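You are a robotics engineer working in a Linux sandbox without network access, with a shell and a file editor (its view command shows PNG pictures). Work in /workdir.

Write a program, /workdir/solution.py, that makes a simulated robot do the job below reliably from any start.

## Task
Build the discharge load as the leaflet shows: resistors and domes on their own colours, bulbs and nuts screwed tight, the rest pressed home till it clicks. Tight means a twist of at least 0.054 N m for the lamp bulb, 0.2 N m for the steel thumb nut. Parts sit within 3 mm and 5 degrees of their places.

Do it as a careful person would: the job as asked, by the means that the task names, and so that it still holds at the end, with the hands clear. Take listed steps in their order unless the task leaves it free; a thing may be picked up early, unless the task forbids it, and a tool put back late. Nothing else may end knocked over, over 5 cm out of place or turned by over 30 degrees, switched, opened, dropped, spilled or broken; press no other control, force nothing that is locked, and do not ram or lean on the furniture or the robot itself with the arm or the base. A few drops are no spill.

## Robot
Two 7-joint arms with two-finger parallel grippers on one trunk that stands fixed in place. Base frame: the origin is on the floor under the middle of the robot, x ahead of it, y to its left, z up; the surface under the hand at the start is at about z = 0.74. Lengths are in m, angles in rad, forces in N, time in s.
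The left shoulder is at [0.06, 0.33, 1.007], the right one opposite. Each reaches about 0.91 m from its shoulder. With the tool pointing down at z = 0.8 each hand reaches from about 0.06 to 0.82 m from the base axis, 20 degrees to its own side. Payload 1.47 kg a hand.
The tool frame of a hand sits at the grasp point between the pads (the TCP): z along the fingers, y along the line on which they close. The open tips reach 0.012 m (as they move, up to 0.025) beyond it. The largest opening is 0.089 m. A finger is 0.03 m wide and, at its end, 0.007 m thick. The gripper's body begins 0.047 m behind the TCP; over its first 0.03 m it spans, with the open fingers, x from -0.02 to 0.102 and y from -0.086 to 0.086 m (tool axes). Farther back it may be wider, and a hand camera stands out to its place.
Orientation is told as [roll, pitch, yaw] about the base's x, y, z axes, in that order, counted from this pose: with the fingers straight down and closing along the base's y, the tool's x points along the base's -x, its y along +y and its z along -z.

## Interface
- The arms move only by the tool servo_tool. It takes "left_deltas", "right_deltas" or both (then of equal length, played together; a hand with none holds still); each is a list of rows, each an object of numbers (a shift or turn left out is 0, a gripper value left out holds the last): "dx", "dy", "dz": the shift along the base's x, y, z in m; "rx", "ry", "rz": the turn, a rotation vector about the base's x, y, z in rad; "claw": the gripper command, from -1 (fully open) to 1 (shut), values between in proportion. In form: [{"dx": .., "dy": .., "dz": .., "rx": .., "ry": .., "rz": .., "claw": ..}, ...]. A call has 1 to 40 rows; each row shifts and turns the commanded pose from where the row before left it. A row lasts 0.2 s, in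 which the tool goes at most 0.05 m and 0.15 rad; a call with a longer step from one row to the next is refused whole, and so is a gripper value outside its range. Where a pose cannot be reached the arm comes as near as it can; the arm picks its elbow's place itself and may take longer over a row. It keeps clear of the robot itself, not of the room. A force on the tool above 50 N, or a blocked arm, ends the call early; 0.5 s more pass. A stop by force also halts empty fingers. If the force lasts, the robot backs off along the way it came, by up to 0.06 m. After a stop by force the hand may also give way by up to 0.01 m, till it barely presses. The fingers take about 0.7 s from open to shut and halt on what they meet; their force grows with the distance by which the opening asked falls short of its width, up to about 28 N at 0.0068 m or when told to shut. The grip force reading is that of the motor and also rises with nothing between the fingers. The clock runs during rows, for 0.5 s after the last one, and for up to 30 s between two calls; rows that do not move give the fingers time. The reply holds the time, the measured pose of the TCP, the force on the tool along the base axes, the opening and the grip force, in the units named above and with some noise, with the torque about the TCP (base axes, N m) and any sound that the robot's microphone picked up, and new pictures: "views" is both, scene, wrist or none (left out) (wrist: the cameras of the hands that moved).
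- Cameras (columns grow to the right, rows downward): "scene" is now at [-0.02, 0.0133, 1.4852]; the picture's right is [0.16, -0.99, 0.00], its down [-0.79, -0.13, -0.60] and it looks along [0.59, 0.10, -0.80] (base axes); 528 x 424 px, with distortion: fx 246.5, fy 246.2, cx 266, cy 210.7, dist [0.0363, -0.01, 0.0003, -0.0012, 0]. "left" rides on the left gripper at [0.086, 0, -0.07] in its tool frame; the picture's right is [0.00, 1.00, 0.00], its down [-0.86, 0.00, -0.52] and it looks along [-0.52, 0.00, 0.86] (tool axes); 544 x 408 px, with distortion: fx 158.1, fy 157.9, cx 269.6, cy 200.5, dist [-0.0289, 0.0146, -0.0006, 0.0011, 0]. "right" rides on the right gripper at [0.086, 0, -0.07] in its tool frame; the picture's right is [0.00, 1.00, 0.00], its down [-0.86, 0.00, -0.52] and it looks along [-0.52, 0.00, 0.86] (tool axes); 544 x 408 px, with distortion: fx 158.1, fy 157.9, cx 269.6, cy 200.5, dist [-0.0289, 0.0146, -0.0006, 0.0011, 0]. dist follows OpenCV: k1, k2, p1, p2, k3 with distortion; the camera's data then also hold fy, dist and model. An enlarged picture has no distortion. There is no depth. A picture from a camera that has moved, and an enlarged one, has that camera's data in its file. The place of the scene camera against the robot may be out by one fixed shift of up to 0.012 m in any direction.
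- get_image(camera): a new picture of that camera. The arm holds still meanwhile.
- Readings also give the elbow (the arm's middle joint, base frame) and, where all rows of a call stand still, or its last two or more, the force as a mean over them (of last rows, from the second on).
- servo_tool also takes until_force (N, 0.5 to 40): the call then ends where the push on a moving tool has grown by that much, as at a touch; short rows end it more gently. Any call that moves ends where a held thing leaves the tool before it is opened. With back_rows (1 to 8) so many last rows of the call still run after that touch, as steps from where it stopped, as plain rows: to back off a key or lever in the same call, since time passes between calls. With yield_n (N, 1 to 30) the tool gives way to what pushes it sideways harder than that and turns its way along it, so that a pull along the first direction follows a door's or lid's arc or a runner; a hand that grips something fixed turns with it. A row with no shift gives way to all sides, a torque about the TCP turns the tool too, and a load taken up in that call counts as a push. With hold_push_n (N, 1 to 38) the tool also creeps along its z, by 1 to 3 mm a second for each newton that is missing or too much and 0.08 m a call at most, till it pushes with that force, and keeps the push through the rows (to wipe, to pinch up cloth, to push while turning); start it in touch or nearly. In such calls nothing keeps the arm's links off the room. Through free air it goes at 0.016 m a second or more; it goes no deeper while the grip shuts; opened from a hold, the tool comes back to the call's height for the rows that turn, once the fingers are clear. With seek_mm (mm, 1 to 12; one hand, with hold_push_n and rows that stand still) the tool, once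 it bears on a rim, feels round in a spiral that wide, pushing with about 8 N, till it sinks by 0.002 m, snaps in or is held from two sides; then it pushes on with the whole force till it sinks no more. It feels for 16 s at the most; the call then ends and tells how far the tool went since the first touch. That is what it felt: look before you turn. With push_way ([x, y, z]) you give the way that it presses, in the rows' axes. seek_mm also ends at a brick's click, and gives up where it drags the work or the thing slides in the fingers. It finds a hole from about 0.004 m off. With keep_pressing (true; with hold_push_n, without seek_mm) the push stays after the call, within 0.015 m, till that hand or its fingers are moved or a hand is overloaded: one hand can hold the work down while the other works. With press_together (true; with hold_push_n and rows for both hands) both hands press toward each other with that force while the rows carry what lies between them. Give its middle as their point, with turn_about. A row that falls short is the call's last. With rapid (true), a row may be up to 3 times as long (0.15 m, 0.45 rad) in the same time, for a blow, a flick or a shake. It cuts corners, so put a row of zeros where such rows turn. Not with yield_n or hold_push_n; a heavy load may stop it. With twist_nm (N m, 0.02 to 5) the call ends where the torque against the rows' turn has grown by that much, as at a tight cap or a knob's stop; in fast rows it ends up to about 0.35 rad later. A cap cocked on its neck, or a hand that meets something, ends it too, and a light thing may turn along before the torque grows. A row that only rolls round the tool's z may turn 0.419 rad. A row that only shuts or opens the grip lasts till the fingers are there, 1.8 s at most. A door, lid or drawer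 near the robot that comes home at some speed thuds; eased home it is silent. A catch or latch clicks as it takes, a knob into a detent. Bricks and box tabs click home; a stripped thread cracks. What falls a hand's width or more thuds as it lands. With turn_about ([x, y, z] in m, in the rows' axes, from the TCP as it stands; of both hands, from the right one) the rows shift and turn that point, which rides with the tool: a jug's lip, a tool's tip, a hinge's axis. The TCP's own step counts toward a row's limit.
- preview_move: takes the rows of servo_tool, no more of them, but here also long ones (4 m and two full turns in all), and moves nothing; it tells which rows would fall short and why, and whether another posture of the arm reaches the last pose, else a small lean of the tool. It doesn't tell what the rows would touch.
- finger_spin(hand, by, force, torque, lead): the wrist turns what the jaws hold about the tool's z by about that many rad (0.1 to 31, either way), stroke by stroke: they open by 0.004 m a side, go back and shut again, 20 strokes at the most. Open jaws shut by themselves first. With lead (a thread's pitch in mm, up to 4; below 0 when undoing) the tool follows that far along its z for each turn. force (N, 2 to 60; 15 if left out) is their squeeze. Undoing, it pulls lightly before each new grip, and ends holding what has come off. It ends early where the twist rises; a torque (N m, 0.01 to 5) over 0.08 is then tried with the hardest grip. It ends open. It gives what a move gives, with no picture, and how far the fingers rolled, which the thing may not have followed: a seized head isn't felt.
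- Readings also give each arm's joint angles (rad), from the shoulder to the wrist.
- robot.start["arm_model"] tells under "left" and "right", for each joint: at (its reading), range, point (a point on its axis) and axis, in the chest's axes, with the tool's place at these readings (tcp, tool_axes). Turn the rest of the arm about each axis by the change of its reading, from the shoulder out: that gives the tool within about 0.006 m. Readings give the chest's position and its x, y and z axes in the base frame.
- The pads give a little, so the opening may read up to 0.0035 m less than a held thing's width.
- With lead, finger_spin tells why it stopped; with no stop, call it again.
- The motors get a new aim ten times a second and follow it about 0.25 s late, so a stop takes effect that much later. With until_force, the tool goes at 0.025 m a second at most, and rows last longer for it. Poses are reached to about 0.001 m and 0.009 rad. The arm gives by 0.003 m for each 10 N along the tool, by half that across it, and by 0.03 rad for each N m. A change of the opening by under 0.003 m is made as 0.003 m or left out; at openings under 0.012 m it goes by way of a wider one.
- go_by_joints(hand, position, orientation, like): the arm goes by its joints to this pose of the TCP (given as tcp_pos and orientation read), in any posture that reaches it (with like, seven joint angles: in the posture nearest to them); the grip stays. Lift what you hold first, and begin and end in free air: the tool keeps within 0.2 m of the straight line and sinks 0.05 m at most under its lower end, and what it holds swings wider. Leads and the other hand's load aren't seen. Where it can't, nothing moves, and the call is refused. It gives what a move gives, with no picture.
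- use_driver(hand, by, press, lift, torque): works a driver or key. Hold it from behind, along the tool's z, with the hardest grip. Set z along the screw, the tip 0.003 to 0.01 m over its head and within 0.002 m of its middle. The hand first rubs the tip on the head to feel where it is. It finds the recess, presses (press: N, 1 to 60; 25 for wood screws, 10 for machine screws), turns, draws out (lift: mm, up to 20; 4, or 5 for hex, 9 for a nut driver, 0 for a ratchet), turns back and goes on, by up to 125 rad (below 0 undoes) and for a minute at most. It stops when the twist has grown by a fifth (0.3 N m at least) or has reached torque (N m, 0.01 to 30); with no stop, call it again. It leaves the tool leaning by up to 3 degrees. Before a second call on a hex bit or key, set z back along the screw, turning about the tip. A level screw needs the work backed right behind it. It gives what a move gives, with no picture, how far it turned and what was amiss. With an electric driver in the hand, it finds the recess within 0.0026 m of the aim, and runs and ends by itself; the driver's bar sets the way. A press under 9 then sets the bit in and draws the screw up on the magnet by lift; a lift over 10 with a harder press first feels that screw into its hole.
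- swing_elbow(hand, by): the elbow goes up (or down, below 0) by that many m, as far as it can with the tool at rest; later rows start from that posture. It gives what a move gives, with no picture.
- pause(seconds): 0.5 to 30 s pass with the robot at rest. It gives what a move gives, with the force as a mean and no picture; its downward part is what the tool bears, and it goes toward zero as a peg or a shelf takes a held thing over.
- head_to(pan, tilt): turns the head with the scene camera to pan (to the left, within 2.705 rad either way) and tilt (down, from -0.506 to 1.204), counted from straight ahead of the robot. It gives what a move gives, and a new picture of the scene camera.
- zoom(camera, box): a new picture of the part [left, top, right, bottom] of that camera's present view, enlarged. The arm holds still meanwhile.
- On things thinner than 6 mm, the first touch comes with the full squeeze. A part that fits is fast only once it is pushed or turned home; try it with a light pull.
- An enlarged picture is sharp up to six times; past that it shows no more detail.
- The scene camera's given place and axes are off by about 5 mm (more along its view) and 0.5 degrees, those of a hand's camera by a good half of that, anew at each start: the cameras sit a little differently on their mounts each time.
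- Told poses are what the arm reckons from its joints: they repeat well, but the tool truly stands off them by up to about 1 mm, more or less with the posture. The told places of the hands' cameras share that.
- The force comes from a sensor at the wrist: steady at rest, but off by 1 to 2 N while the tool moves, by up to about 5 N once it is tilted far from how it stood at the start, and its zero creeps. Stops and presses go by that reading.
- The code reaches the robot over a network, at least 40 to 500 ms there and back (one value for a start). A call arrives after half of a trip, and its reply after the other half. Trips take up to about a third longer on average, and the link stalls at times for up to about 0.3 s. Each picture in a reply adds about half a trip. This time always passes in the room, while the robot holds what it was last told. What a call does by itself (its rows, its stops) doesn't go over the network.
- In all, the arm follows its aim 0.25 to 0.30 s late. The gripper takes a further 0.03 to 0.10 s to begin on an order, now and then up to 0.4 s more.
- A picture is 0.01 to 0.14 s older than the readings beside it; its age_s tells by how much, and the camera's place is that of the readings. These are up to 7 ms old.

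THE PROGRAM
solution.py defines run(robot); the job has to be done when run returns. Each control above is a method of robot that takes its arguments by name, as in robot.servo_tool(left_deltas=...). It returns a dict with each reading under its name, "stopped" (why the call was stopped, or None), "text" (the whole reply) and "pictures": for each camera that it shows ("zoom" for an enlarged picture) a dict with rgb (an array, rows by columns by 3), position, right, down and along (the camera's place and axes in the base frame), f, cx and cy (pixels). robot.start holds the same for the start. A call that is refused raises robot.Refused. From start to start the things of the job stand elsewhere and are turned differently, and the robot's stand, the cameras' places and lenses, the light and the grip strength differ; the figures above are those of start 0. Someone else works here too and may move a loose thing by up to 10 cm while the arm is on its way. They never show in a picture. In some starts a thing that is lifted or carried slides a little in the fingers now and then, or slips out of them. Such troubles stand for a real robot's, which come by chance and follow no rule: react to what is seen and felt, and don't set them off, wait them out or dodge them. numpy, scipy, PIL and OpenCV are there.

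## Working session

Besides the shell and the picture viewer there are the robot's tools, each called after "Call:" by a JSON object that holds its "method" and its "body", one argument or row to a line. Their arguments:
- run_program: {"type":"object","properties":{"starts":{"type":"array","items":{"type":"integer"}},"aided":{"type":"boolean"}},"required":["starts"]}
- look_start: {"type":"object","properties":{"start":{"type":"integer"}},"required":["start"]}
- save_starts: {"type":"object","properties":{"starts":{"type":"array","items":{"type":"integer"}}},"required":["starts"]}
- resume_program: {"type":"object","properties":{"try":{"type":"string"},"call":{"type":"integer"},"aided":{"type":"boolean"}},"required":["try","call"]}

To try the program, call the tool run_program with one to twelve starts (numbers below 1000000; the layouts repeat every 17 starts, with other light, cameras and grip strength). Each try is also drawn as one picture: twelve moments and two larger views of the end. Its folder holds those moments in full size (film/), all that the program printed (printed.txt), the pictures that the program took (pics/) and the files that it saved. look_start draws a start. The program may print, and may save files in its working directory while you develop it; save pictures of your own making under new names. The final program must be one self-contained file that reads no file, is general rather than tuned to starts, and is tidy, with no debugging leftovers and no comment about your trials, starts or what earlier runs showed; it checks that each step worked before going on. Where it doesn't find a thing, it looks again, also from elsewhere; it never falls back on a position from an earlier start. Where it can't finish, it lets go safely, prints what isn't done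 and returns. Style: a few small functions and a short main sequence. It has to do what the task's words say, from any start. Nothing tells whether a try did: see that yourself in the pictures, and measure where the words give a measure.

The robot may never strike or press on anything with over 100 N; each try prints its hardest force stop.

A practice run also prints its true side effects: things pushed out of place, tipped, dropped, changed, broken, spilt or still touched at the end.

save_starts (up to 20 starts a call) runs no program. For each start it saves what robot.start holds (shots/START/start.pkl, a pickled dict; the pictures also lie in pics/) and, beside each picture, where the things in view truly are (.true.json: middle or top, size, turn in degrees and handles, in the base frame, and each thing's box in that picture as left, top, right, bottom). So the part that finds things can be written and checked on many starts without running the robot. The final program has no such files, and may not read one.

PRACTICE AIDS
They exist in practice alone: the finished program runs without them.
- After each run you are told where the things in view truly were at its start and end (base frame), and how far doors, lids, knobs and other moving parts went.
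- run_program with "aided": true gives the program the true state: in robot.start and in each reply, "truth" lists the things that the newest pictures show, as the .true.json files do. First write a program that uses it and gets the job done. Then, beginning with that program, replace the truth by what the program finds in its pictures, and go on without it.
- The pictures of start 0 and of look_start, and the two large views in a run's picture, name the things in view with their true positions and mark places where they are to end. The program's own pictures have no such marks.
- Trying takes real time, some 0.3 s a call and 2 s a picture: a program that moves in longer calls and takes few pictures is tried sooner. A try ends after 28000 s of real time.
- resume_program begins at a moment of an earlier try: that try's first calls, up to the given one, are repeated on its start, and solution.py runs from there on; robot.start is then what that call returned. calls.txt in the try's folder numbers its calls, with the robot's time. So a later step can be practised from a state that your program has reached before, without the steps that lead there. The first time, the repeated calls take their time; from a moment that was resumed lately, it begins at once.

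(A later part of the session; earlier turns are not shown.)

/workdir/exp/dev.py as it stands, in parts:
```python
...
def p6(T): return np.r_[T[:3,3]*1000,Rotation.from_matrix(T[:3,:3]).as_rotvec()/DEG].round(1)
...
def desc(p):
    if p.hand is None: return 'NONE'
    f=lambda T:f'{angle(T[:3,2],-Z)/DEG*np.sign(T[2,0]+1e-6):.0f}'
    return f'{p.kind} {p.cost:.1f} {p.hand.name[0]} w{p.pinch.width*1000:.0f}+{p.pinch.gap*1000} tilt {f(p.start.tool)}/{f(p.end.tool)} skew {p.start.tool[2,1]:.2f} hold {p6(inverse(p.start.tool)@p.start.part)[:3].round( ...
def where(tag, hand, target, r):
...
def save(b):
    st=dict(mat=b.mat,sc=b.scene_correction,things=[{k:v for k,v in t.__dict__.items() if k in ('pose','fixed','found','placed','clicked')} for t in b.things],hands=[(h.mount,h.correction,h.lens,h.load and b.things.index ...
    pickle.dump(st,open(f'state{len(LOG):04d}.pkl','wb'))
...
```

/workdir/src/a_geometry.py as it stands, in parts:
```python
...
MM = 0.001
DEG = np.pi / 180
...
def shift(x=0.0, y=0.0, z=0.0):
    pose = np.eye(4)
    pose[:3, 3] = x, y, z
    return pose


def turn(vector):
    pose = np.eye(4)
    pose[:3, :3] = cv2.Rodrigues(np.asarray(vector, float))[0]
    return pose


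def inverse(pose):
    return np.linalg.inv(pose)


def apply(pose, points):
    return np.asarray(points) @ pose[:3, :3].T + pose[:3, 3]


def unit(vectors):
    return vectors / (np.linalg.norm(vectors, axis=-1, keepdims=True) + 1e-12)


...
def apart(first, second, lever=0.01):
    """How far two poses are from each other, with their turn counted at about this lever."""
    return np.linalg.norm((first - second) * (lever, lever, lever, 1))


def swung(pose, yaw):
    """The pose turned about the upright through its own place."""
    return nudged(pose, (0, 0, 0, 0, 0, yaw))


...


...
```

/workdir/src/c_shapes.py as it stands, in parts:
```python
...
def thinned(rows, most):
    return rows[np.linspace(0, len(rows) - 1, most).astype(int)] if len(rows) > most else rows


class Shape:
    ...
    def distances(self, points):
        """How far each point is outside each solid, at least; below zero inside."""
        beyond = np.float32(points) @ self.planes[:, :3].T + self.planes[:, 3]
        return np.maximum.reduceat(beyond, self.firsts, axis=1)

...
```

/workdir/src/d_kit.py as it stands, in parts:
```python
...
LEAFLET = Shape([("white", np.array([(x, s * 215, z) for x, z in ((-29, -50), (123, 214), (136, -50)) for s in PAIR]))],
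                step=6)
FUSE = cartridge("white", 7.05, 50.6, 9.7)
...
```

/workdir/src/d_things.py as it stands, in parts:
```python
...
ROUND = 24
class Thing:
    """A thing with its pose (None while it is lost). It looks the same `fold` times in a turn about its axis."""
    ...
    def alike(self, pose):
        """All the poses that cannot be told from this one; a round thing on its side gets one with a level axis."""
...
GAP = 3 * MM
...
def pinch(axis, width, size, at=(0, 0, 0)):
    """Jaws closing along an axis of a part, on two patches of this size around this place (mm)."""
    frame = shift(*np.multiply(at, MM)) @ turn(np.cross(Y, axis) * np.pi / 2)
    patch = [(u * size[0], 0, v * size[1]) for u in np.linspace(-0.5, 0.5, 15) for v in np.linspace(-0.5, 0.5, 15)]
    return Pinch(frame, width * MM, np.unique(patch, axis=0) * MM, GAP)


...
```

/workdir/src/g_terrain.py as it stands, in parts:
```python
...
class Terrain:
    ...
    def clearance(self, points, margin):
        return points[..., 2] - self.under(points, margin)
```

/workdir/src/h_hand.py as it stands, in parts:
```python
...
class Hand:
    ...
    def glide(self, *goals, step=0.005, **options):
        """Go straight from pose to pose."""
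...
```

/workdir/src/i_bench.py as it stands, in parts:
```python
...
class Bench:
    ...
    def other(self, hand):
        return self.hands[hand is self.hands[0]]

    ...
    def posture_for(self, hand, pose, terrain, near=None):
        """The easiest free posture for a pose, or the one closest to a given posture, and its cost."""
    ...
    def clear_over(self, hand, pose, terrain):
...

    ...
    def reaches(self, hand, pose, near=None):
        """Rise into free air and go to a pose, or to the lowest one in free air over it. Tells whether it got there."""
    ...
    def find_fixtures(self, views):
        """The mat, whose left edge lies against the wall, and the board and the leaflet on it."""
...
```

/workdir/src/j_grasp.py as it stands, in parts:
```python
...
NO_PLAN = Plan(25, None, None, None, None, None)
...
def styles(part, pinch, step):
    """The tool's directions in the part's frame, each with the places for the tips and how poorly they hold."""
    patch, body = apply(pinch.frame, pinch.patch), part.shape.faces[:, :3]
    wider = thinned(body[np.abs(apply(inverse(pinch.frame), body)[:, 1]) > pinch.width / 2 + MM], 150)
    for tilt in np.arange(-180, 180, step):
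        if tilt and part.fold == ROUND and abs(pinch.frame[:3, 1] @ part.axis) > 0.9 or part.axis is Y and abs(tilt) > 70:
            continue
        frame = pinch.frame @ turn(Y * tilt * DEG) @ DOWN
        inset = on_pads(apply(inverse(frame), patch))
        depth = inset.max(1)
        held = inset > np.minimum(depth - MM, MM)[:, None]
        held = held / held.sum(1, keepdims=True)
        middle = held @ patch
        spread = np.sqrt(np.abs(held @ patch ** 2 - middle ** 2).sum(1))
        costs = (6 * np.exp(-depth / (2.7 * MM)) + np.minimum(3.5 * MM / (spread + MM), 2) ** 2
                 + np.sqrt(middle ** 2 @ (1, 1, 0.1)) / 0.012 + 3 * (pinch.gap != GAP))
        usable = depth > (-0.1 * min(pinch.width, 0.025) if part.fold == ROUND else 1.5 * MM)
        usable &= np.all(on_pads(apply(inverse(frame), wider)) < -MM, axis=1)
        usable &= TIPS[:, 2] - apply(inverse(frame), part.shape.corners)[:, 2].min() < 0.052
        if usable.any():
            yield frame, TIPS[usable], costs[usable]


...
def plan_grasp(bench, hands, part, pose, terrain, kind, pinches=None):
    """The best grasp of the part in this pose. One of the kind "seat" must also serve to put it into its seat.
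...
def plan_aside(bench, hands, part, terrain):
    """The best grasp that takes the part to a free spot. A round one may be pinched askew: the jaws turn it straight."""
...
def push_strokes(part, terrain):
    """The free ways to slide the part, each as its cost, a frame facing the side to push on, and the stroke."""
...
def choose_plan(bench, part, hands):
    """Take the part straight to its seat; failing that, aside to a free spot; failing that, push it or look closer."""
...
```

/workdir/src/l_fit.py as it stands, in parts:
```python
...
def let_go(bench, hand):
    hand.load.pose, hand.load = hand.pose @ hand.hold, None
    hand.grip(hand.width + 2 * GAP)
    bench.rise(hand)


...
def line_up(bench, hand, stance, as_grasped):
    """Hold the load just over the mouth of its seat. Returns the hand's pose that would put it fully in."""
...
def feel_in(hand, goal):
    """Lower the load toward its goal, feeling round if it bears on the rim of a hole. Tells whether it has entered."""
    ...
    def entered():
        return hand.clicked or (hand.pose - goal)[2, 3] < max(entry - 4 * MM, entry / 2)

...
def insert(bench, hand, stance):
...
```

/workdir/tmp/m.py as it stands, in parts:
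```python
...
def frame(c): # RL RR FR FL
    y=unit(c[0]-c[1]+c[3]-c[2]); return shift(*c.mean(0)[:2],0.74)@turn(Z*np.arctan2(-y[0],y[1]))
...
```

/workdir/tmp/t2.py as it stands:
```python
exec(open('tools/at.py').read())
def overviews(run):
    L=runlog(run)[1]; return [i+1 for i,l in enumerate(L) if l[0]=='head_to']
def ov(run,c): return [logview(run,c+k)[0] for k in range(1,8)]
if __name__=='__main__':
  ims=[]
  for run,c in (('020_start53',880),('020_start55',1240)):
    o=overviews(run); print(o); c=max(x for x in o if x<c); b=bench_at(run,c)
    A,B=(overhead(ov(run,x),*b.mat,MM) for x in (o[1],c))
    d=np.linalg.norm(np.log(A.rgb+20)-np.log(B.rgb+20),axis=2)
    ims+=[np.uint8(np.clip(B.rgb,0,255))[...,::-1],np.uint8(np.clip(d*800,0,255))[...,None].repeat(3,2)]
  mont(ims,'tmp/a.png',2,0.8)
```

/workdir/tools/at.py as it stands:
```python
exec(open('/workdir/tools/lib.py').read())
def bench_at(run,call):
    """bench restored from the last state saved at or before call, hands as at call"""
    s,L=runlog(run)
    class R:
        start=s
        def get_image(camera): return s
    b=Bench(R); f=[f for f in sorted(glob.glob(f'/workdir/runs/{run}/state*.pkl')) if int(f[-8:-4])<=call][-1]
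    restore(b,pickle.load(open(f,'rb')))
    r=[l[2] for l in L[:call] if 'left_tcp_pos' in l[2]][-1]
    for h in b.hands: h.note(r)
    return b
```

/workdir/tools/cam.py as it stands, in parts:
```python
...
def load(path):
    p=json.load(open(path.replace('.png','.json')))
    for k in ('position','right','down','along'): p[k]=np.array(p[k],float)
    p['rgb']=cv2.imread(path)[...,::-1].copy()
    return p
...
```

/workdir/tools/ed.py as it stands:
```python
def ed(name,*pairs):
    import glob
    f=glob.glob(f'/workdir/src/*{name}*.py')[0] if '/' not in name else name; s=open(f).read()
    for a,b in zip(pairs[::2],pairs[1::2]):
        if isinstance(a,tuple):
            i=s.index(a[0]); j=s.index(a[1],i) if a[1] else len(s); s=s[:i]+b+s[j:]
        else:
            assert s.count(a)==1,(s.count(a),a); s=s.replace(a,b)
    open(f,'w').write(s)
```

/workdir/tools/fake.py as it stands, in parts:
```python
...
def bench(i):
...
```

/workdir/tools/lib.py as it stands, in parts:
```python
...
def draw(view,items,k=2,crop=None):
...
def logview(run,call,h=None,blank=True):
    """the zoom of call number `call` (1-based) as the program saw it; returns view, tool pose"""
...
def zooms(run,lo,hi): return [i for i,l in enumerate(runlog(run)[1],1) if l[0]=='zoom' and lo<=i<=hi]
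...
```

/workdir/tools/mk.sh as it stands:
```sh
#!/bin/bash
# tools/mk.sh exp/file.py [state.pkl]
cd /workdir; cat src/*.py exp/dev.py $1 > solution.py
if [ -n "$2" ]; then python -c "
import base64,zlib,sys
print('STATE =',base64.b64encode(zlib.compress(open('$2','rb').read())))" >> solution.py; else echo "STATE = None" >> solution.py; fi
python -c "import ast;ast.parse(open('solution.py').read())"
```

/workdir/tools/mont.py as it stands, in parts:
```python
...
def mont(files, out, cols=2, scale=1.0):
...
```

```bash
cd /workdir; for r in 023_start53 023_start65; do python tools/b.py $r | cut -c1-200; grep "\] slide\|\] press" runs/$r/notes.txt | cut -c1-200; done
```

```text
61 green resistor 0: seat1.2l R0.61/d1 seat0.7l t8.5 sk *snap I-1.6/0.67
93 brown resistor 1: seat1.6l R0.64/d1 seat1.6l t8.4 sk I-5./0.50 TP I-4.7/0.49 TP I-4.6/0.49 TP I7.6/0.49 !it does not go home
146 brown resistor 1: seat1.8l R0.59/d1 seat2.3l t8.8 sk I6.7/0.61 TP I6.9/0.62 TP I6.9/0.60 TP I6.6/0.63 !it does not go home
196 brown resistor 1: seat1.7l R0.54/d1 seat1.7l R0.50/d0 t8.7 sk I-1./0.34 TP I10.8/0.32 TP I-0.6/0.30 TP I-0.6/0.33 !it does not go home
251 brown resistor 1: seat3.0l R0.55/d1 seat3.6l R0.57/d1 t8.9 sk I2.9/0.39 TP I2.1/0.39 TP I1.6/0.39 TP I1.6/0.43 !it does not go home
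304 blue resistor 2: seat2.4l R0.64/d0 seat2.4l t8.2 sk t9.2 sk *snap I-0.7/0.68
346 brown resistor 1: seat3.4l R0.52/d1 seat3.5l R0.55/d0 t8.2 sk I9.2/0.51 TP I9.3/0.43 TP I9.4/0.42 TP I9.3/0.40 !it does not go home
401 brown resistor 1: seat2.1l R0.54/d0 seat2.7l R0.50/d1 t8.9 *snap sk I0.4/0.64
435 bulb 3: aside14.5r nw !the right arm has no free way
444 bulb 3: aside15.1r nw !the right arm has no free way
452 bulb 3: S0.29 S0.00 S0.13 S0.00 S0.25 S0.00 S0.00 S0.00 S0.00 S0.00 S0.00 S0.00 S0.00 aside15.2r aside14.8r nw !the right arm has no free way
519 bulb 3: S0.17 S0.00 S0.08 S0.00 S0.15 S0.00 S0.00 S0.00 S0.00 S0.00 S0.00 S0.00 S0.00 aside14.7r aside10.6r R0.59/d2 aside11.4r
600 bulb 3: seat4.6r nw R0.64/d3 seat4.6r R0.51/d3 t4.8 I8.1/0.74 sp sp sp I-0.7/0.89
656 fuse 5: seat4.1r R0.67/d1 seat4.6r t6.5 I-0.2/0.70 TP I-0.1/0.68 TP I-0.3/0.69 TP I-0.4/0.69 !it does not go home
709 fuse 5: seat4.7r R0.56/d0 seat3.7r R0.60/d1 t6.5 I6.2/0.62 TP I6.3/0.61 TP I6.4/0.62 TP I6.2/0.63 !it does not go home
763 fuse 5: seat4.2r R0.49/d2 seat3.7r t6.7 I-0.1/0.70 TP I-0.1/0.68 TP I-0.1/0.69 TP I-3./0.53 !it does not go home
813 fuse 5: seat6.5r R0.38/d10 seat7.9r t10.8 sk I-3.7/0.45 TP I8.6/0.28 !it is not in its seat
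852 fuse 6: seat4.7r R0.53/d2 seat5.6r R0.43/d1 t7.2 sk *snap I0.3/0.71
887 fuse 5: push7.5r R0.55/d1 seat4.6r R0.50/d0 t6.5 I-2.1/0.62 TP I-1.9/0.61 TP I-2.1/0.60 TP I-2.4/0.60 !it does not go home
939 fuse 5: seat5.8l R0.55/d1 seat4.1l t6.3 I7.5/0.54 TP I7.8/0.57 TP I7.7/0.55 TP I7.8/0.56 !it does not go home
995 fuse 5: push7.6r R0.52/d1 seat3.8r R0.47/d2 t7.2 sk I-3.3/0.55 TP I-2.7/0.40 TP I-3.1/0.33 TP I-3.2/0.31 !it does not go home
1053 fuse 5: seat6.5r R0.57/d2 push17.4r R0.59/d1
1070 fuse 5: seat6.8r R0.52/d2 seat6.6r t6.3 I7.3/0.57 TP I7.5/0.56 TP I7.5/0.57 TP I7.5/0.55 !it does not go home
1119 fuse 5: seat3.5r R0.64/d1 seat4.4r R0.46/d1 t6.8 I-1.8/0.63 TP I-1.7/0.62 TP I-1.7/0.63 TP I-1.9/0.62 !it does not go home
1174 fuse 5: seat6.3l R0.55/d1 seat4.8l t5.9 I-0.8/0.69 TP I-0.2/0.69 TP I-0.5/0.68 TP I-0.5/0.66 !it does not go home
1230 fuse 5: seat5.5l R0.57/d1 seat5.5l R0.61/d1 t6.1 I8.6/0.38 TP I-2.9/0.35 TP I-2.6/0.37 TP I-2.3/0.38 !it does not go home
real time 2059.1073 in calls 1647.2115
[87] press [ 0.3 -2.3 -0.7 -1.5 -0.9 -0.1] [0.  0.4 0.7] [-0.23  0.03  0.03] 0.0176 | heard=snap
[117] press [ 0.6 -2.9  3.8 -3.2 -0.9 -0.2] [-2.1  1.   1.4] [0.06 0.15 0.09] 0.0176 |
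[118] slide [ 0.8 -3.1  3.7 -3.3 -1.1 -0. ] [-11.1   6.5  21.1] [0.21 0.4  0.16] 0.0176 |
[167] press [-0.4 -1.   3.7  0.8 -1.6  0.4] [-0.6  0.3  0.9] [-0.01  0.15 -0.05] 0.0176 |
[168] slide [ 0.2 -1.3  3.6  0.7 -1.8  0.1] [-11.5   6.9  21.7] [ 0.14  0.38 -0.25] 0.0176 |
[222] press [ 1.7  0.9  3.4 -0.8 -2.1  2.6] [ 0.7 -0.3  0.2] [ 0.03  0.1  -0.05] 0.0176 |
[223] slide [ 3.   0.9  3.1 -0.6 -2.6  3.4] [-9.7  6.4 22.6] [0.31 0.24 0.3 ] 0.0176 |
[275] press [-1.5 -0.9  4.   0.6 -0.5  1.4] [-1.8  0.9  2.1] [-0.02  0.03 -0.14] 0.018 |
[276] slide [-1.2 -1.2  3.8  0.9 -0.3  1.5] [-12.8   8.3  21.6] [ 0.37  0.21 -0.17] 0.018 |
[340] press [ 1.  -0.8 -2.8 -3.5 -1.6 -1.6] [ 1.2 -0.3 -1.5] [-0.07  0.11  0.04] 0.0176 | heard=snap
[372] press [ 0.5  0.   3.1  0.6 -1.9 -0.5] [ 1.  -0.9  0.4] [0.04 0.07 0.01] 0.0176 |
[373] slide [ 1.1 -0.1  2.9  0.7 -1.4 -1. ] [-11.3   7.   22. ] [-0.02  0.31 -0.22] 0.0176 |
[429] press [ 0.   2.5  0.1  0.2 -0.7  0. ] [-0.3  0.5  0.5] [ 0.   -0.01 -0.02] 0.0176 |
[680] press [-0.5 -0.4  3.7  0.3 -0.2 -0.3] [-2.5 -0.5  0. ] [-0.03  0.03  0.  ] 0.0136 |
[681] slide [-0.4 -0.4  2.5 -0.1  0.2 -0.1] [-14.1  -4.8  22.8] [-0.27  0.34 -0.1 ] 0.0136 |
[734] press [-0.2 -0.2  5.9 -0.2  0.3 -0.1] [-2.3 -0.3  1. ] [-0.19  0.01 -0.09] 0.0136 |
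[735] slide [-0.2  0.4  3.  -0.6  0.2 -0.5] [-14.1  -4.7  22.6] [-0.43  0.32 -0.04] 0.0136 |
[784] press [-0.3  0.7  5.6  0.3  0.3  0.2] [-4.8 -1.4  2.4] [ 0.14  0.06 -0.09] 0.014 |
[785] slide [-0.3  1.2  4.6  0.5  0.4  0.1] [-13.8  -5.1  20.6] [ 0.3   0.28 -0.11] 0.014 |
[837] press [-0.2  0.  -1.5  0.9 -0.4  0. ] [-2.3 -0.8  0.9] [ 0.04  0.01 -0.03] 0.014 |
[838] slide [-0.1  0.  -1.5  0.3 -0.4  0.1] [-10.9  -3.7  21.9] [-0.14  0.24 -0.18] 0.014 |
[881] press [ 0.5 -2.5 -0.4  0.1 -1.3 -1.9] [ 0.3 -0.7  0. ] [ 0.1  -0.06  0.  ] 0.0512 | heard=snap
[910] press [-0.3  0.2  5.1  0.1 -0.1 -0.1] [-2.5 -1.7  1.2] [ 0.21 -0.07 -0.06] 0.014 |
[911] slide [ 0.1 -0.   2.4  0.3  0.2 -0.2] [-15.5  -5.6  21.9] [ 0.3   0.23 -0.1 ] 0.014 |
[963] press [ 0.  -0.2  3.5 -0.5 -0.6  0.2] [-1.1  1.1  1.5] [ 0.01  0.14 -0.11] 0.014 |
[964] slide [ 0.2 -0.5  2.6 -0.5 -0.2 -0.1] [-10.3   8.9  22.2] [ 0.1   0.27 -0.11] 0.014 |
[1024] press [-0.2  0.7  4.2 -0.1  0.4 -0.7] [-2.3 -1.2  1.1] [0.04 0.01 0.03] 0.014 |
[1025] slide [ 0.   0.7  4.1 -0.4  0.4 -1. ] [-13.5  -6.6  22.1] [-0.13  0.24  0.02] 0.014 |
[1090] press [-0.  -0.2  4.7 -0.1  0.1 -0.1] [-2.  -0.6  1.7] [ 0.06  0.07 -0.06] 0.0136 |
[1091] slide [ 0.2  0.3  2.2 -0.1  0.2 -0. ] [-13.1  -4.6  21.3] [-0.12  0.3  -0.07] 0.0136 |
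[1145] press [-0.1  0.1  4.9  0.3  0.3 -0.2] [-2.5 -2.4  2. ] [ 0.2   0.07 -0.13] 0.0136 |
[1146] slide [ 0.1 -0.2  2.5 -0.1  0.4 -0.3] [-12.   -5.6  21.2] [-0.17  0.27 -0.15] 0.0136 |
[1198] press [ 0.1 -1.5  1.4 -1.3 -1.3 -0. ] [ 0.9 -0.5  0.6] [-0.04  0.02 -0.05] 0.0136 |
[1199] slide [ 0.2 -1.6  1.3 -1.6 -1.5 -0.2] [-9.9  9.2 22.2] [ 0.06  0.3  -0.18] 0.0136 |
[1257] press [-0.4 -0.3  5.7 -0.6 -0.2 -0.1] [-1.6  1.6  2.5] [-0.04  0.07  0.02] 0.0136 |
[1258] slide [ 1.8 -3.5  5.4 -0.8 -0.6 -0. ] [-7.6  5.1 21.4] [0.06 0.22 0.15] 0.0136 |

62 green resistor 0: seat1.1l R0.10/d72 !it does not look like that part
72 green resistor 0: seat1.6l seat1.7l R0.61/d1 seat1.8l t8. sk I-2.6/0.57 TP I9./0.60 TP I9.3/0.59 TP I-3./0.56 !it does not go home
126 green resistor 0: seat0.7l R0.60/d1 seat0.6l t8.3 sk *snap I-1.3/0.68
155 brown resistor 1: seat2.9l R0.69/d1 seat4.4l t9.1 sk I9.4/0.63 TP I9.8/0.64 TP I9.8/0.64 TP I9.8/0.62 !it does not go home
211 brown resistor 1: seat1.6l R0.58/d1 seat2.0l R0.49/d1 t9.4 sk I5.4/0.59 TP I5.4/0.57 TP I5.4/0.51 TP I5.5/0.43 !it does not go home
266 brown resistor 1: seat2.1l R0.54/d1 seat3.2l t9.3 sk I9.8/0.54 TP I3.4/0.36 TP I10./0.55 TP I10.1/0.54 !it does not go home
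316 brown resistor 1: seat2.6l R0.57/d2 seat3.2l t10. sk I7.9/0.30 !it is not in its seat
345 blue resistor 2: seat2.1l R0.66/d1 seat2.1l t8.1 sk I-0.5/0.62 TP I-1.1/0.60 TP I-1.4/0.60 TP I-1./0.55 !it does not go home
402 blue resistor 2: seat3.4r R0.54/d1 seat3.3r R0.53/d1 t8.4 sk I-1.2/0.50 TP I-1.5/0.50 TP I-1.7/0.48 TP I-1.7/0.47 !it does not go home
460 blue resistor 2: seat3.5l R0.56/d1 seat2.8l R0.51/d1 t9. sk I-0.3/0.43 TP I-0.5/0.34 TP I-0.5/0.34 TP I-0.7/0.33 !it does not go home
520 blue resistor 2: seat3.4l R0.62/d0 seat3.2l R0.55/d0 t9.1 sk *snap I-1.2/0.71
555 brown resistor 1: seat2.3l R0.50/d2 seat3.0l t8.5 sk *snap I0./0.70
582 bulb 3: aside7.9r R0.61/d2 aside6.9r R0.59/d1
610 bulb 3: seat4.2l nw R0.79/d1 seat4.2l t12.4 sk I7.2/0.80 sp sp sp I-0.9/0.87
656 fuse 5: seat4.1l R0.62/d2 seat3.9l t6.2 *snap I-1.3/0.80
691 fuse 6: aside20.8r R0.52/d1 look6.0r !the fingers cannot get at it
704 fuse 6: look6.0r NONE !it is out of reach
712 fuse 6: NONE !it is out of reach
712 fuse 6: S0.35 seat11.7r aside7.9r nw !the right arm has no free way
729 fuse 6: aside7.4r nw !the right arm has no free way
737 fuse 6: S0.35 aside8.3r R0.46/d1 look5.9r !the fingers cannot get at it
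759 fuse 6: S0.21 S0.00 S0.00 S0.00 S0.19 S0.00 S0.00 S0.00 S0.00 S0.00 S0.20 S0.00 S0.00 seat11.5r aside15.9r R0.13/d100 !it does not look like that part
829 fuse 6: aside15.6r R0.13/d130 !it does not look like that part
842 fuse 6: S0.21 S0.00 S0.00 S0.00 S0.18 S0.00 S0.00 S0.00 S0.00 S0.00 S0.00 S0.00 S0.00 seat12.3r NONE !it is out of reach
907 fuse 6: NONE !it is out of reach
907 fuse 6: S0.21 S0.00 S0.00 S0.00 S0.19 S0.00 S0.00 S0.00 S0.00 S0.00 S0.20 S0.00 S0.00 seat11.8r aside23.0r R0.55/d1 look8.4r !the fingers cannot get at it
975 fuse 6: S0.13 S0.00 S0.00 S0.00 S0.12 S0.00 S0.00 S0.00 S0.00 S0.00 S0.00 S0.00 S0.00 seat13.7r NONE !it is out of reach
real time 1739.5504 in calls 1342.2137
[97] press [-0.8  1.2  2.9 -0.3 -2.1  1.2] [0.2 0.1 1.4] [-0.06 -0.04  0.04] 0.018 |
[98] slide [ 0.   0.8  1.9 -0.7 -1.9  0.6] [-9.4  5.8 20. ] [-0.13  0.21 -0.28] 0.0177 |
[149] press [ 0.2  2.  -1.   0.8 -0.8  0.1] [ 0.9 -0.9 -0.5] [0.2  0.05 0.  ] 0.0177 | heard=snap
[182] press [-0.1  0.7  3.8  1.4 -1.2  0.2] [-0.4 -0.2 -0.6] [ 0.04  0.08 -0.02] 0.0177 |
[183] slide [ 0.4  0.6  3.7  1.1 -1.   0.1] [-13.3   6.   22.1] [ 0.17  0.48 -0.15] 0.0177 |
[237] press [ 0.5  0.5  3.1 -1.9 -0.7  1.3] [ 1.6  2.2 -0.1] [-0.2   0.03 -0.08] 0.0177 |
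[238] slide [ 0.9  0.2  3.  -1.6 -0.7  1.4] [-9.9  9.3 21.1] [0.2  0.13 0.25] 0.0177 |
[287] press [ 1.6  1.7  3.6  0.1 -2.6 -1.5] [0.7 0.2 0.6] [0.06 0.09 0.01] 0.0177 |
[288] slide [ 2.2  1.7  3.4  0.3 -2.3 -1.9] [-12.2   6.9  23.1] [-0.04  0.33 -0.25] 0.018 |
[337] press [ 2.  -0.4  5.   0.3 -0.8 -3.7] [1.5 0.6 0.7] [-0.06  0.12  0.06] 0.0177 |
[338] slide [ 2.4 -0.5  4.9  0.5 -0.9 -3.9] [-7.5  5.9 20.7] [ 0.29  0.18 -0.01] 0.0177 |
[373] press [ 0.2 -0.5  3.1 -0.9 -2.1  1.2] [ 1.1  0.5 -0.7] [-0.09  0.07 -0.07] 0.018 |
[374] slide [ 0.8 -0.6  2.9 -1.  -2.5  1.5] [-10.7   6.7  21.7] [0.08 0.21 0.14] 0.018 |
[431] press [-0.7  0.3  2.2  2.9 -1.8  1.4] [0.6 0.8 0.2] [ 0.01 -0.01  0.05] 0.018 |
[432] slide [-0.1  0.8  1.9  3.3 -2.3  1. ] [-11.3  -8.7  21. ] [ 0.21  0.11 -0.05] 0.0177 |
[491] press [ 2.   0.5  4.  -1.  -1.   2.9] [-1.5  0.6  0.6] [-0.26  0.19  0.21] 0.0177 |
[492] slide [ 2.4  0.3  3.8 -0.5 -1.2  3.2] [-11.9   6.1  21.7] [0.22 0.33 0.43] 0.0177 |
[549] press [ 0.3 -3.  -0.7 -1.  -0.9  0.1] [ 1.9  0.4 -0.8] [-0.19  0.22  0.04] 0.0177 | heard=snap
[576] press [ 0.1 -1.3 -1.2 -0.8 -0.3 -0.1] [ 2.2 -0.4 -1.2] [-0.04  0.24  0.  ] 0.0177 | heard=snap
[683] press [-0.7 -1.3  1.4 -0.6 -0.6 -0.1] [ 2.2 -0.2 -0.9] [-0.16  0.23 -0.17] 0.0141 |
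[684] slide [-0.3 -2.1 -1.3 -0.2 -0.1 -0.3] [-8.8  5.8 21.7] [ 0.07  0.45 -0.18] 0.0141 | heard=snap
```

```bash
cd /workdir && cat > tmp/e.py <<'EOF'
import sys; sys.path.insert(0,'tools')
from ed import ed
ed('l_fit',
('def slide_in(','def feel_in('),'',
('            if part.axis is Y and not hand.clicked:','            let_go(bench, hand)\n            part.placed'),'',
'''    if entered():
        return True
''','''    if entered() or hand.load.axis is Y:
        return entered()
''',
'feeling round if it bears on the rim.','feeling round if it bears on the rim of a hole.',
('''    """Set the load into its seat and let go.''','''        if feel_in'''),
'''    """Set the load into its seat and let go. After a miss, aim to either side, the way in which sight is least sure."""
    part, as_grasped = hand.load, hand.hold
    way = stance.part[:3, 1] if part.axis is Y else np.cross(stance.tool[:3, 1], Z)
    for aside in itertools.islice(part.aims, 3):
        goal = shift(*aside * MM * way) @ line_up(bench, hand, stance, as_grasped); save(bench)
''')
ed('d_things','        self.moves = self.misses = 0\n','        self.moves, self.misses, self.aims = 0, 0, itertools.cycle((0, 1.7, -1.7, 0, 3.2, -3.2))\n',
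'(x, 85.1, 39), 11,','(x, 85.1, 39), 11.4,','(x, -62, 40.2), 11,','(x, -62, 40.2), 11.4,')
ed('j_grasp','''"""Hands that point down and close level are best; those that lean too far are ruled out."""''',
'''"""Hands that point down, close level and carry the camera high are best; those that lean too far are ruled out."""''',
'''    return (slant / (45 * DEG)) ** 2 + 6 * skew ** 2 if slant''','''    cost = (slant / (45 * DEG)) ** 2 + 6 * skew ** 2 + 0.8 * max(0, -frame[2, 0])
    return cost if slant''','5.5 + 2 * part.moves','6 + 2 * part.moves')
ed('l_fit','[0] < 5.5:','[0] < 6:')
ed('i_bench',('    def clear_over(','    def reaches('),'''    def clear_over(self, hand, pose, terrain):
        """The pose, moved off the tall leaflet and raised until the hand and its load are well clear of everything."""
        skin, away = hand.skin(), unit((pose - self.leaflet.pose @ shift(0.1))[:2, 3])
        gap = LEAFLET.distances(apply(inverse(self.leaflet.pose) @ pose, skin)).min()
        pose = shift(*away * max(0, 0.028 - gap)) @ pose
        return shift(z=max(0, 0.035 - terrain.clearance(apply(pose, skin), 20).min())) @ pose

    def rise(self, hand):
        terrain = self.terrain()
        for _ in range(3):
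            if apart(risen := self.clear_over(hand, hand.pose, terrain), hand.pose) > 5 * MM:
                hand.glide(at_height(hand.pose, risen), risen, step=0.01)

''')
ed('a_geometry','def nudged(','''def at_height(pose, other):
    """The pose raised or lowered to the height of the other."""
    return shift(z=(other - pose)[2, 3]) @ pose


def nudged(''')
ed('k_pick','''    hand.glide(shift(*0.03 * unit(Z - tool[2, 1] * tool[:3, 1])) @ tool, tool, until_force=6)''',
'''    near = shift(*0.03 * unit(Z - tool[2, 1] * tool[:3, 1])) @ tool
    hand.glide(at_height(near, hand.pose), near, tool, until_force=6)''')
EOF
python tmp/e.py; cat > tmp/t7.py <<'EOF'
exec(open('/workdir/tools/at.py').read())
b=bench_at('023_start65',704); p=b.parts[6]; t=b.terrain(without=p); print(p6(p.pose),p6(b.leaflet.pose))
for yaw in (0,.15,.3,.45):
  for roll in (0,5,10):
    q=p.pinches[0]; q=q._replace(frame=turn(p.axis*roll*DEG)@q.frame)
    print(yaw,roll,[desc(plan_grasp(b,b.hands[1:],p,swung(p.pose,yaw),t,'aside',[q._replace(gap=g)])) for g in (GAP/2,GAP,.006)])
ims=[]
for c in zooms('023_start65',692,704):
    v=logview('023_start65',c)[0]; ims.append(draw(v,[(LEAFLET,b.leaflet.pose),(FUSE,p.pose)],1))
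mont(ims,'tmp/a.png',3)
EOF
python tmp/t7.py
```

```text
[ 892.99 -230.47  746.35    0.38   -0.26   57.63] [928.63  28.72 790.     0.     0.   178.  ]
0 0 ['NONE', 'NONE', 'NONE']
0 5 ['NONE', 'NONE', 'NONE']
0 10 ['NONE', 'NONE', 'NONE']
0.15 0 ['NONE', 'NONE', 'NONE']
0.15 5 ['aside 20.2 r w14+1.5 tilt -38/-38 skew 0.42 hold [24.  0. 20.]', 'aside 18.6 r w14+3.0 tilt -38/-38 skew 0.42 hold [28.  0. 19.]', 'NONE']
0.15 10 ['aside 18.9 r w14+1.5 tilt 38/38 skew -0.42 hold [-24.   0.  20.]', 'aside 17.7 r w14+3.0 tilt 38/38 skew -0.42 hold [-28.   0.  19.]', 'NONE']
0.3 0 ['aside 14.1 r w14+1.5 tilt 33/33 skew -0.26 hold [-16.   0.  23.]', 'aside 11.2 r w14+3.0 tilt 33/33 skew -0.26 hold [-16.   0.  23.]', 'NONE']
0.3 5 ['aside 16.1 r w14+1.5 tilt 35/35 skew -0.34 hold [-12.   0.  26.]', 'aside 13.3 r w14+3.0 tilt 35/35 skew -0.34 hold [-16.   0.  25.]', 'aside 19.4 r w14+6.0 tilt 35/35 skew -0.34 hold [-4.  0. 32.]']
0.3 10 ['aside 17.2 r w14+1.5 tilt -35/-35 skew 0.34 hold [12.  0. 26.]', 'aside 14.5 r w14+3.0 tilt -35/-35 skew 0.34 hold [16.  0. 25.]', 'aside 20.6 r w14+6.0 tilt -35/-35 skew 0.34 hold [ 4.  0. 32.]']
0.45 0 ['aside 13.4 r w14+1.5 tilt 33/33 skew -0.26 hold [-12.   0.  25.]', 'aside 10.9 r w14+3.0 tilt 33/33 skew -0.26 hold [-16.   0.  23.]', 'aside 16.6 r w14+6.0 tilt 47/47 skew -0.26 hold [-8.  0. 31.]']
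0.45 5 ['aside 13.5 r w14+1.5 tilt -31/-31 skew 0.17 hold [ 8. -0. 26.]', 'aside 13.4 r w14+3.0 tilt 35/35 skew -0.34 hold [-16.   0.  25.]', 'aside 19.6 r w14+6.0 tilt 35/35 skew -0.34 hold [-4. -0. 32.]']
0.45 10 ['aside 12.0 r w14+1.5 tilt 31/31 skew -0.17 hold [-8. -0. 26.]', 'aside 15.1 r w14+3.0 tilt -35/-35 skew 0.34 hold [16. -0. 25.]', 'aside 21.3 r w14+6.0 tilt -35/-35 skew 0.34 hold [ 4.  0. 32.]']
```

View /workdir/tmp/a.png

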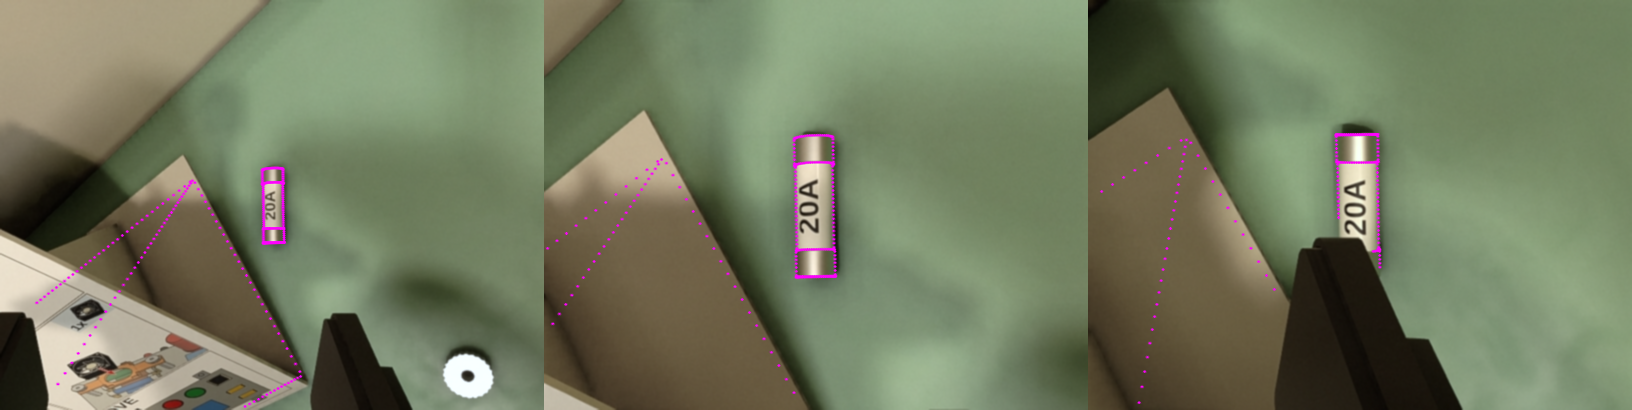

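```bash
cd /workdir && cat > tmp/e.py <<'EOF'
import sys; sys.path.insert(0,'tools')
from ed import ed
ed('d_things','np.arange(0, period, step)','np.arange(-period / 2, period / 2, step)')
ed('i_bench','Thing("leaflet", LEAFLET)','Thing("leaflet", LEAFLET, 2)')
ed('j_grasp',('def plan_aside(','def push_strokes('),'',
'aside = plan_aside(bench, hands, part, terrain)','aside = plan_grasp(bench, hands, part, part.pose, terrain, "aside")',
'def plan_grasp(bench, hands, part, pose, terrain, kind, pinches=None):','''def makeshift_pinches(part):
    """Pinches for cramped places: with a narrow gap, and askew on a round part, which the jaws turn straight."""
    yield from (pinch._replace(gap=GAP / 2) for pinch in part.pinches)
    side = part.pinches[0]
    for along, swing in itertools.product((-0.015, 0, 0.015), (-0.33, 0.33) * (part.fold == ROUND)):
        askew = nudged(pivot := shift(*along * part.axis), (0, 0, 0, *swing * np.cross(side.frame[:3, 1], part.axis)))
        yield side._replace(frame=askew @ inverse(pivot) @ side.frame, gap=1.5 * GAP)


def plan_grasp(bench, hands, part, pose, terrain, kind):''',
('    ends = [part.alike(pose)]','    best, options = NO_PLAN'),'''    ends, pinches = [part.alike(pose)], [*part.pinches, *makeshift_pinches(part)]
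    if kind == "seat":
        ends, pinches = [*ends, part.alike(bench.board.pose @ part.seat)], part.pinches
''','in pinches or part.pinches:','in pinches:',
('    wider = thinned(','    for tilt in'),'''    bulge = np.abs(apply(inverse(pinch.frame), body)[:, 1]) - pinch.width / 2
    wider = thinned(body[bulge > (pinch.gap - MM if pinch.gap > GAP else MM)], 150)
''')
EOF
python tmp/e.py; cat > tmp/t7.py <<'EOF'
__name__='x'; exec(open('tmp/t2.py').read())
note=print
for run,c,k in (('023_start65',704,6),('023_start53',444,3),('021_start53',170,3)):
    b=bench_at(run,c); p=b.parts[k]; B=b.board.pose; print(p6(b.leaflet.pose)); b.find_fixtures(ov(run,overviews(run)[1])); b.board.pose=B; print(p6(b.leaflet.pose))
    t0=time.time(); plan=choose_plan(b,p,b.hands); h=plan.hand; h.width=0.07; T=b.terrain()
    over=b.clear_over(h,plan.start.tool,T); print(time.time()-t0,p6(over)[:3]-p6(plan.start.tool)[:3],b.posture_for(h,over,T,plan.start.posture)[0])
for r in sorted(glob.glob('runs/0[12]*')):
    f=sorted(glob.glob(r+'/state*.pkl'))
    if f: print(r[5:],p6(pickle.load(open(f[0],'rb'))['things'][1]['pose'])[[0,1,5]].round(),end=' ')
EOF
python tmp/t7.py
```

```text
[928.63  28.72 790.     0.     0.   178.  ]
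[819.47  25.92 790.     0.     0.    -2.  ]
plan fuse aside 18.6 r w14+4.500000000000001 tilt 37/37 skew -0.25 hold [-31.  -5.  15.]
9.31473183631897 [ -2.06 -44.98  32.99] 0.21564426176755094
[782.48 -40.47 790.     0.     0.     0.  ]
[782.48 -40.47 790.     0.     0.     0.  ]
plan bulb aside 18.5 r w22+4.500000000000001 tilt 60/60 skew 0.47 hold [-26.   5.  13.]
6.892702341079712 [  0.57 -21.82  54.19] 0.15032281347892137
[781.5 -41.9 790.    0.    0.    0. ]
[781.5 -41.9 790.    0.    0.    0. ]
plan bulb aside 11.7 r w14+3.0 tilt -30/-30 skew -0.50 hold [-24.   0.  25.]
4.0820746421813965 [  0.38 -20.58  39.88] 0.22960226884044185
010_start34 [828. 100.   2.] 010_start39 [818. 126.   6.] 010_start42 [826. 121.   0.] 012_start51 [830. 102.   2.] 012_start58 [825.   6.  -2.] 015_start51 [830. 100.   2.] 015_start58 [826.   6.  -2.] 016_start51 [830. 100.   2.] 016_start58 [825.   6.  -2.] 018_start52 [792.  49.  -2.] 018_start53 [781. -42.   0.] 019_start51 [830. 102.   2.] 019_start52 [793.  50.  -1.] 020_start53 [782. -41.   0.] 020_start55 [819.  98.   0.] 021_start51 [831. 101.   2.] 021_start52 [794.  49.  -2.] 021_start53 [782. -42.   0.] 021_start54 [837. -25.   2.] 022_start54 [837. -25.   2.] 023_start53 [782. -40.   0.] 023_start65 [929.  29. 178.] 
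```

```bash
cd /workdir && cat > tmp/t7.py <<'EOF'
__name__='x'; exec(open('tmp/t2.py').read())
for run,c,k in (('023_start65',704,6),('023_start53',444,3)):
    b=bench_at(run,c); p=b.parts[k]; B=b.board.pose; b.find_fixtures(ov(run,overviews(run)[1])); b.board.pose=B; print(p6(p.pose))
    T=b.terrain(without=p); P=p.pinches; p.pinches=[]; res=[]
    for side in P[:1+(k==3)]:
     for along,swing in itertools.product((-.02,-.01,0,.01,.02),np.array([.25,.45,.65,.85])*(1 if k==6 else -1)):
      if abs(along-side.frame[:3,3]@p.axis)>.012 and k==3: continue
      pivot=shift(*along*p.axis); askew = nudged(pivot, (0, 0, 0, *swing * np.cross(side.frame[:3, 1], p.axis)))
      q=side._replace(frame=askew @ inverse(pivot) @ side.frame, gap=round(2+12*abs(swing))*MM)
      makeshift_pinches=lambda part:[q,q._replace(frame=nudged(pivot, (0, 0, 0, *-swing * np.cross(side.frame[:3, 1], p.axis)))@ inverse(pivot) @ side.frame)]
      plan=plan_grasp(b,b.hands[1:],p,p.pose,T,'aside')
      if plan.hand: res.append((plan.cost,along,swing,desc(plan)))
    for r in sorted(res)[:6]: print(*r[1:])
EOF
python tmp/t7.py
```

```text
[ 892.99 -230.47  746.35    0.38   -0.26   57.63]
0.02 0.85 aside 11.2 r w14+12.0 tilt 49/49 skew 0.17 hold [  7. -15.  46.]
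-0.02 0.85 aside 13.7 r w14+12.0 tilt -41/-41 skew -0.33 hold [-19.  15.  47.]
0.01 0.85 aside 15.1 r w14+12.0 tilt 49/49 skew 0.17 hold [ 6. -8. 46.]
0 0.85 aside 15.8 r w14+12.0 tilt 42/42 skew -0.17 hold [-12.   0.  26.]
0.01 0.65 aside 16.2 r w14+10.0 tilt 41/41 skew -0.21 hold [-22.  -6.  20.]
0.02 0.65 aside 16.8 r w14+10.0 tilt 41/41 skew -0.21 hold [-28. -12.  17.]
[ 903.17 -310.09  751.    -64.84   72.01   64.84]
0.01 -0.85 aside 9.2 r w22+12.0 tilt 57/57 skew 0.17 hold [-16.   8.  15.]
-0.01 -0.85 aside 9.6 r w14+12.0 tilt 45/45 skew 0.00 hold [ 5. -8. 34.]
0.01 -0.65 aside 10.2 r w22+10.0 tilt 55/55 skew 0.21 hold [-17.   6.  15.]
-0.01 -0.65 aside 11.1 r w14+10.0 tilt 55/55 skew 0.21 hold [-2. -6. 32.]
0 -0.65 aside 13.0 r w22+10.0 tilt 55/55 skew 0.21 hold [-15.   0.  21.]
-0.02 -0.65 aside 13.6 r w14+10.0 tilt 55/55 skew 0.21 hold [  0. -12.  35.]
```

```bash
cd /workdir && cat > tmp/e.py <<'EOF'
import sys; sys.path.insert(0,'tools')
from ed import ed
ed('j_grasp',('    for along, swing in itertools','def plan_grasp('),'''    for along, swing in itertools.product((-0.36, 0, 0.36), (-0.8, -0.45, 0.45, 0.8) * (part.fold == ROUND)):
        pivot = shift(*apply(side.frame, along * np.ptp(side.patch, axis=0)))
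        askew = pivot @ turn(swing * np.cross(side.frame[:3, 1], part.axis)) @ inverse(pivot)
        yield side._replace(frame=askew @ side.frame, gap=(2 + 12 * abs(swing)) * MM)


''','3 * (pinch.gap != GAP))','3 * (pinch.gap < GAP) + 4.5 * (pinch.gap > GAP))')
ed('exp/dev.py','{p.pinch.gap*1000}','{p.pinch.gap*1000:.1f}')
EOF
python tmp/e.py; cat > tmp/t7.py <<'EOF'
__name__='x'; exec(open('tmp/t2.py').read())
note=print
for run,c,k in (('023_start65',704,6),('023_start53',444,3),('021_start53',170,3)):
    b=bench_at(run,c); p=b.parts[k]; B=b.board.pose; b.find_fixtures(ov(run,overviews(run)[1])); b.board.pose=B
    t0=time.time(); plan=choose_plan(b,p,b.hands); h=plan.hand; h.width=0.07; T=b.terrain()
    over=b.clear_over(h,plan.start.tool,T); print(time.time()-t0,p6(over)[:3]-p6(plan.start.tool)[:3],b.posture_for(h,over,T,plan.start.posture)[0])
EOF
python tmp/t7.py
cat > exp/off.py <<'EOF'
_line_up=line_up
def line_up(b,h,*a):
    return shift(y={0:2.2,5:-2.2}.get(b.parts.index(h.load),0)*MM*(h.load.found[0,3]<.8))@_line_up(b,h,*a)
def hook(b):
    b.steps=[[p for p in b.parts[3:5] if p.pose[0,3]>.8],b.parts[5:7][::-1],b.parts[:1]]
EOF
tools/mk.sh exp/off.py
```

```text
plan fuse aside 14.9 r w14+11.6 tilt 42/42 skew -0.18 hold [-27. -12.  16.]
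19.068293809890747 [ -1.42 -32.39  31.67] 0.23755638961036718
plan bulb aside 10.6 r w22+11.6 tilt 57/57 skew 0.18 hold [-18.   2.  11.]
13.99574589729309 [  1.56 -23.67  55.62] 0.13190976829194004
plan bulb aside 10.6 r w22+11.6 tilt 57/57 skew 0.18 hold [-18.   2.  11.]
13.5225350856781 [  1.67 -24.72  55.45] 0.13016469461197214
```

Call:
{"method": "run_program", "body": {
  "starts": [53,65],
  "aided": true
}}

```text
start 53: the program ran to its end; ended at 0 s after 2 calls; force stops 0; side effects: none; picture: runs/024_start53/film.png
truly, at the start (base frame, m): fan bridge middle [0.687, 0.252, 0.761], turned -87.0 degrees; green power resistor middle [0.396, 0.148, 0.753], turned -168.0 degrees; brown power resistor middle [0.421, 0.065, 0.749], turned -156.0 degrees; blue power resistor middle [0.465, 0.419, 0.749], turned -6.0 degrees; cooling fan middle [0.477, 0.339, 0.752], turned 1.0 degrees; fan guard middle [0.614, 0.406, 0.748], turned 46.0 degrees; cartridge fuse middle [0.436, -0.216, 0.747], turned 148.0 degrees; lamp bulb middle [0.373, -0.349, 0.751], turned -156.0 degrees; red lamp dome middle [0.719, -0.466, 0.758], turned -96.0 degrees; link plug middle [0.628, -0.405, 0.754], turned 119.0 degrees; steel thumb nut middle [0.726, -0.328, 0.746], turned 105.0 degrees; cartridge fuse middle [0.662, -0.352, 0.747], turned -53.0 degrees; lamp bulb middle [0.9, -0.31, 0.751], turned -98.0 degrees; green lamp dome middle [0.808, -0.444, 0.758], turned -58.0 degrees; link plug middle [0.623, -0.266, 0.75], turned -77.0 degrees; steel thumb nut middle [0.737, -0.375, 0.746], turned -169.0 degrees
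truly, at the end (base frame, m): fan bridge middle [0.687, 0.252, 0.761], turned -87.0 degrees; green power resistor middle [0.396, 0.148, 0.753], turned -168.0 degrees; brown power resistor middle [0.421, 0.065, 0.749], turned -156.0 degrees; blue power resistor middle [0.465, 0.419, 0.749], turned -6.0 degrees; cooling fan middle [0.477, 0.339, 0.752], turned 1.0 degrees; fan guard middle [0.614, 0.406, 0.748], turned 46.0 degrees; cartridge fuse middle [0.436, -0.216, 0.747], turned 148.0 degrees; lamp bulb middle [0.373, -0.349, 0.751], turned -156.0 degrees; red lamp dome middle [0.719, -0.466, 0.758], turned -96.0 degrees; link plug middle [0.628, -0.405, 0.754], turned 119.0 degrees; steel thumb nut middle [0.726, -0.328, 0.746], turned 105.0 degrees; cartridge fuse middle [0.662, -0.352, 0.747], turned -53.0 degrees; lamp bulb middle [0.9, -0.31, 0.751], turned -98.0 degrees; green lamp dome middle [0.808, -0.444, 0.758], turned -58.0 degrees; link plug middle [0.623, -0.266, 0.75], turned -77.0 degrees; steel thumb nut middle [0.737, -0.375, 0.746], turned -169.0 degrees
py", line 1031, in reaches
    self.rise(hand)
    ~~~~~~~~~^^^^^^
  File "solution.py", line 1025, in rise
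    if apart(risen := self.clear_over(hand, hand.pose, terrain), hand.pose) > 5 * MM:
                      ~~~~~~~~~~~~~~~^^^^^^^^^^^^^^^^^^^^^^^^^^
  File "solution.py", line 1017, in clear_over
    skin, away = hand.skin(), unit((pose - self.leaflet.pose @ shift(0.1))[:2, 3])
                                           ~~~~~~~~~~~~~~~~~~^~~~~~~~~~~~
ValueError: matmul: Input operand 0 does not have enough dimensions (has 0, gufunc core with signature (n?,k),(k,m?)->(n?,m?) requires 1)

start 65: the program ran to its end; ended at 1 s after 2 calls; force stops 0; side effects: none; picture: runs/024_start65/film.png
truly, at the start (base frame, m): fan bridge middle [0.704, 0.304, 0.761], turned -99.0 degrees; green power resistor middle [0.439, 0.22, 0.749], turned -113.0 degrees; brown power resistor middle [0.582, 0.352, 0.749], turned -177.0 degrees; blue power resistor middle [0.471, 0.469, 0.749], turned 90.0 degrees; cooling fan middle [0.431, 0.367, 0.752], turned -2.0 degrees; fan guard middle [0.643, 0.479, 0.748], turned 72.0 degrees; cartridge fuse middle [0.445, 0.043, 0.747], turned 173.0 degrees; lamp bulb middle [0.596, -0.388, 0.759], turned -99.0 degrees; red lamp dome middle [0.677, -0.232, 0.758], turned 88.0 degrees; link plug middle [0.381, -0.191, 0.746], turned 133.0 degrees; steel thumb nut middle [0.744, -0.274, 0.746], turned -149.0 degrees; cartridge fuse middle [0.894, -0.231, 0.747], turned -33.0 degrees; lamp bulb middle [0.897, -0.276, 0.751], turned -120.0 degrees; green lamp dome middle [0.67, -0.562, 0.758], turned 169.0 degrees; link plug middle [0.745, -0.432, 0.746], turned 109.0 degrees; steel thumb nut middle [0.713, -0.361, 0.746], turned -154.0 degrees
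truly, at the end (base frame, m): fan bridge middle [0.704, 0.304, 0.761], turned -99.0 degrees; green power resistor middle [0.439, 0.22, 0.749], turned -113.0 degrees; brown power resistor middle [0.582, 0.352, 0.749], turned -177.0 degrees; blue power resistor middle [0.471, 0.469, 0.749], turned 90.0 degrees; cooling fan middle [0.431, 0.367, 0.752], turned -2.0 degrees; fan guard middle [0.643, 0.479, 0.748], turned 72.0 degrees; cartridge fuse middle [0.445, 0.043, 0.747], turned 173.0 degrees; lamp bulb middle [0.596, -0.388, 0.759], turned -99.0 degrees; red lamp dome middle [0.677, -0.232, 0.758], turned 88.0 degrees; link plug middle [0.381, -0.191, 0.746], turned 133.0 degrees; steel thumb nut middle [0.744, -0.274, 0.746], turned -149.0 degrees; cartridge fuse middle [0.894, -0.231, 0.747], turned -33.0 degrees; lamp bulb middle [0.897, -0.276, 0.751], turned -120.0 degrees; green lamp dome middle [0.67, -0.562, 0.758], turned 169.0 degrees; link plug middle [0.745, -0.432, 0.746], turned 109.0 degrees; steel thumb nut middle [0.713, -0.361, 0.746], turned -154.0 degrees
py", line 1031, in reaches
    self.rise(hand)
    ~~~~~~~~~^^^^^^
  File "solution.py", line 1025, in rise
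    if apart(risen := self.clear_over(hand, hand.pose, terrain), hand.pose) > 5 * MM:
                      ~~~~~~~~~~~~~~~^^^^^^^^^^^^^^^^^^^^^^^^^^
  File "solution.py", line 1017, in clear_over
    skin, away = hand.skin(), unit((pose - self.leaflet.pose @ shift(0.1))[:2, 3])
                                           ~~~~~~~~~~~~~~~~~~^~~~~~~~~~~~
ValueError: matmul: Input operand 0 does not have enough dimensions (has 0, gufunc core with signature (n?,k),(k,m?)->(n?,m?) requires 1)
```

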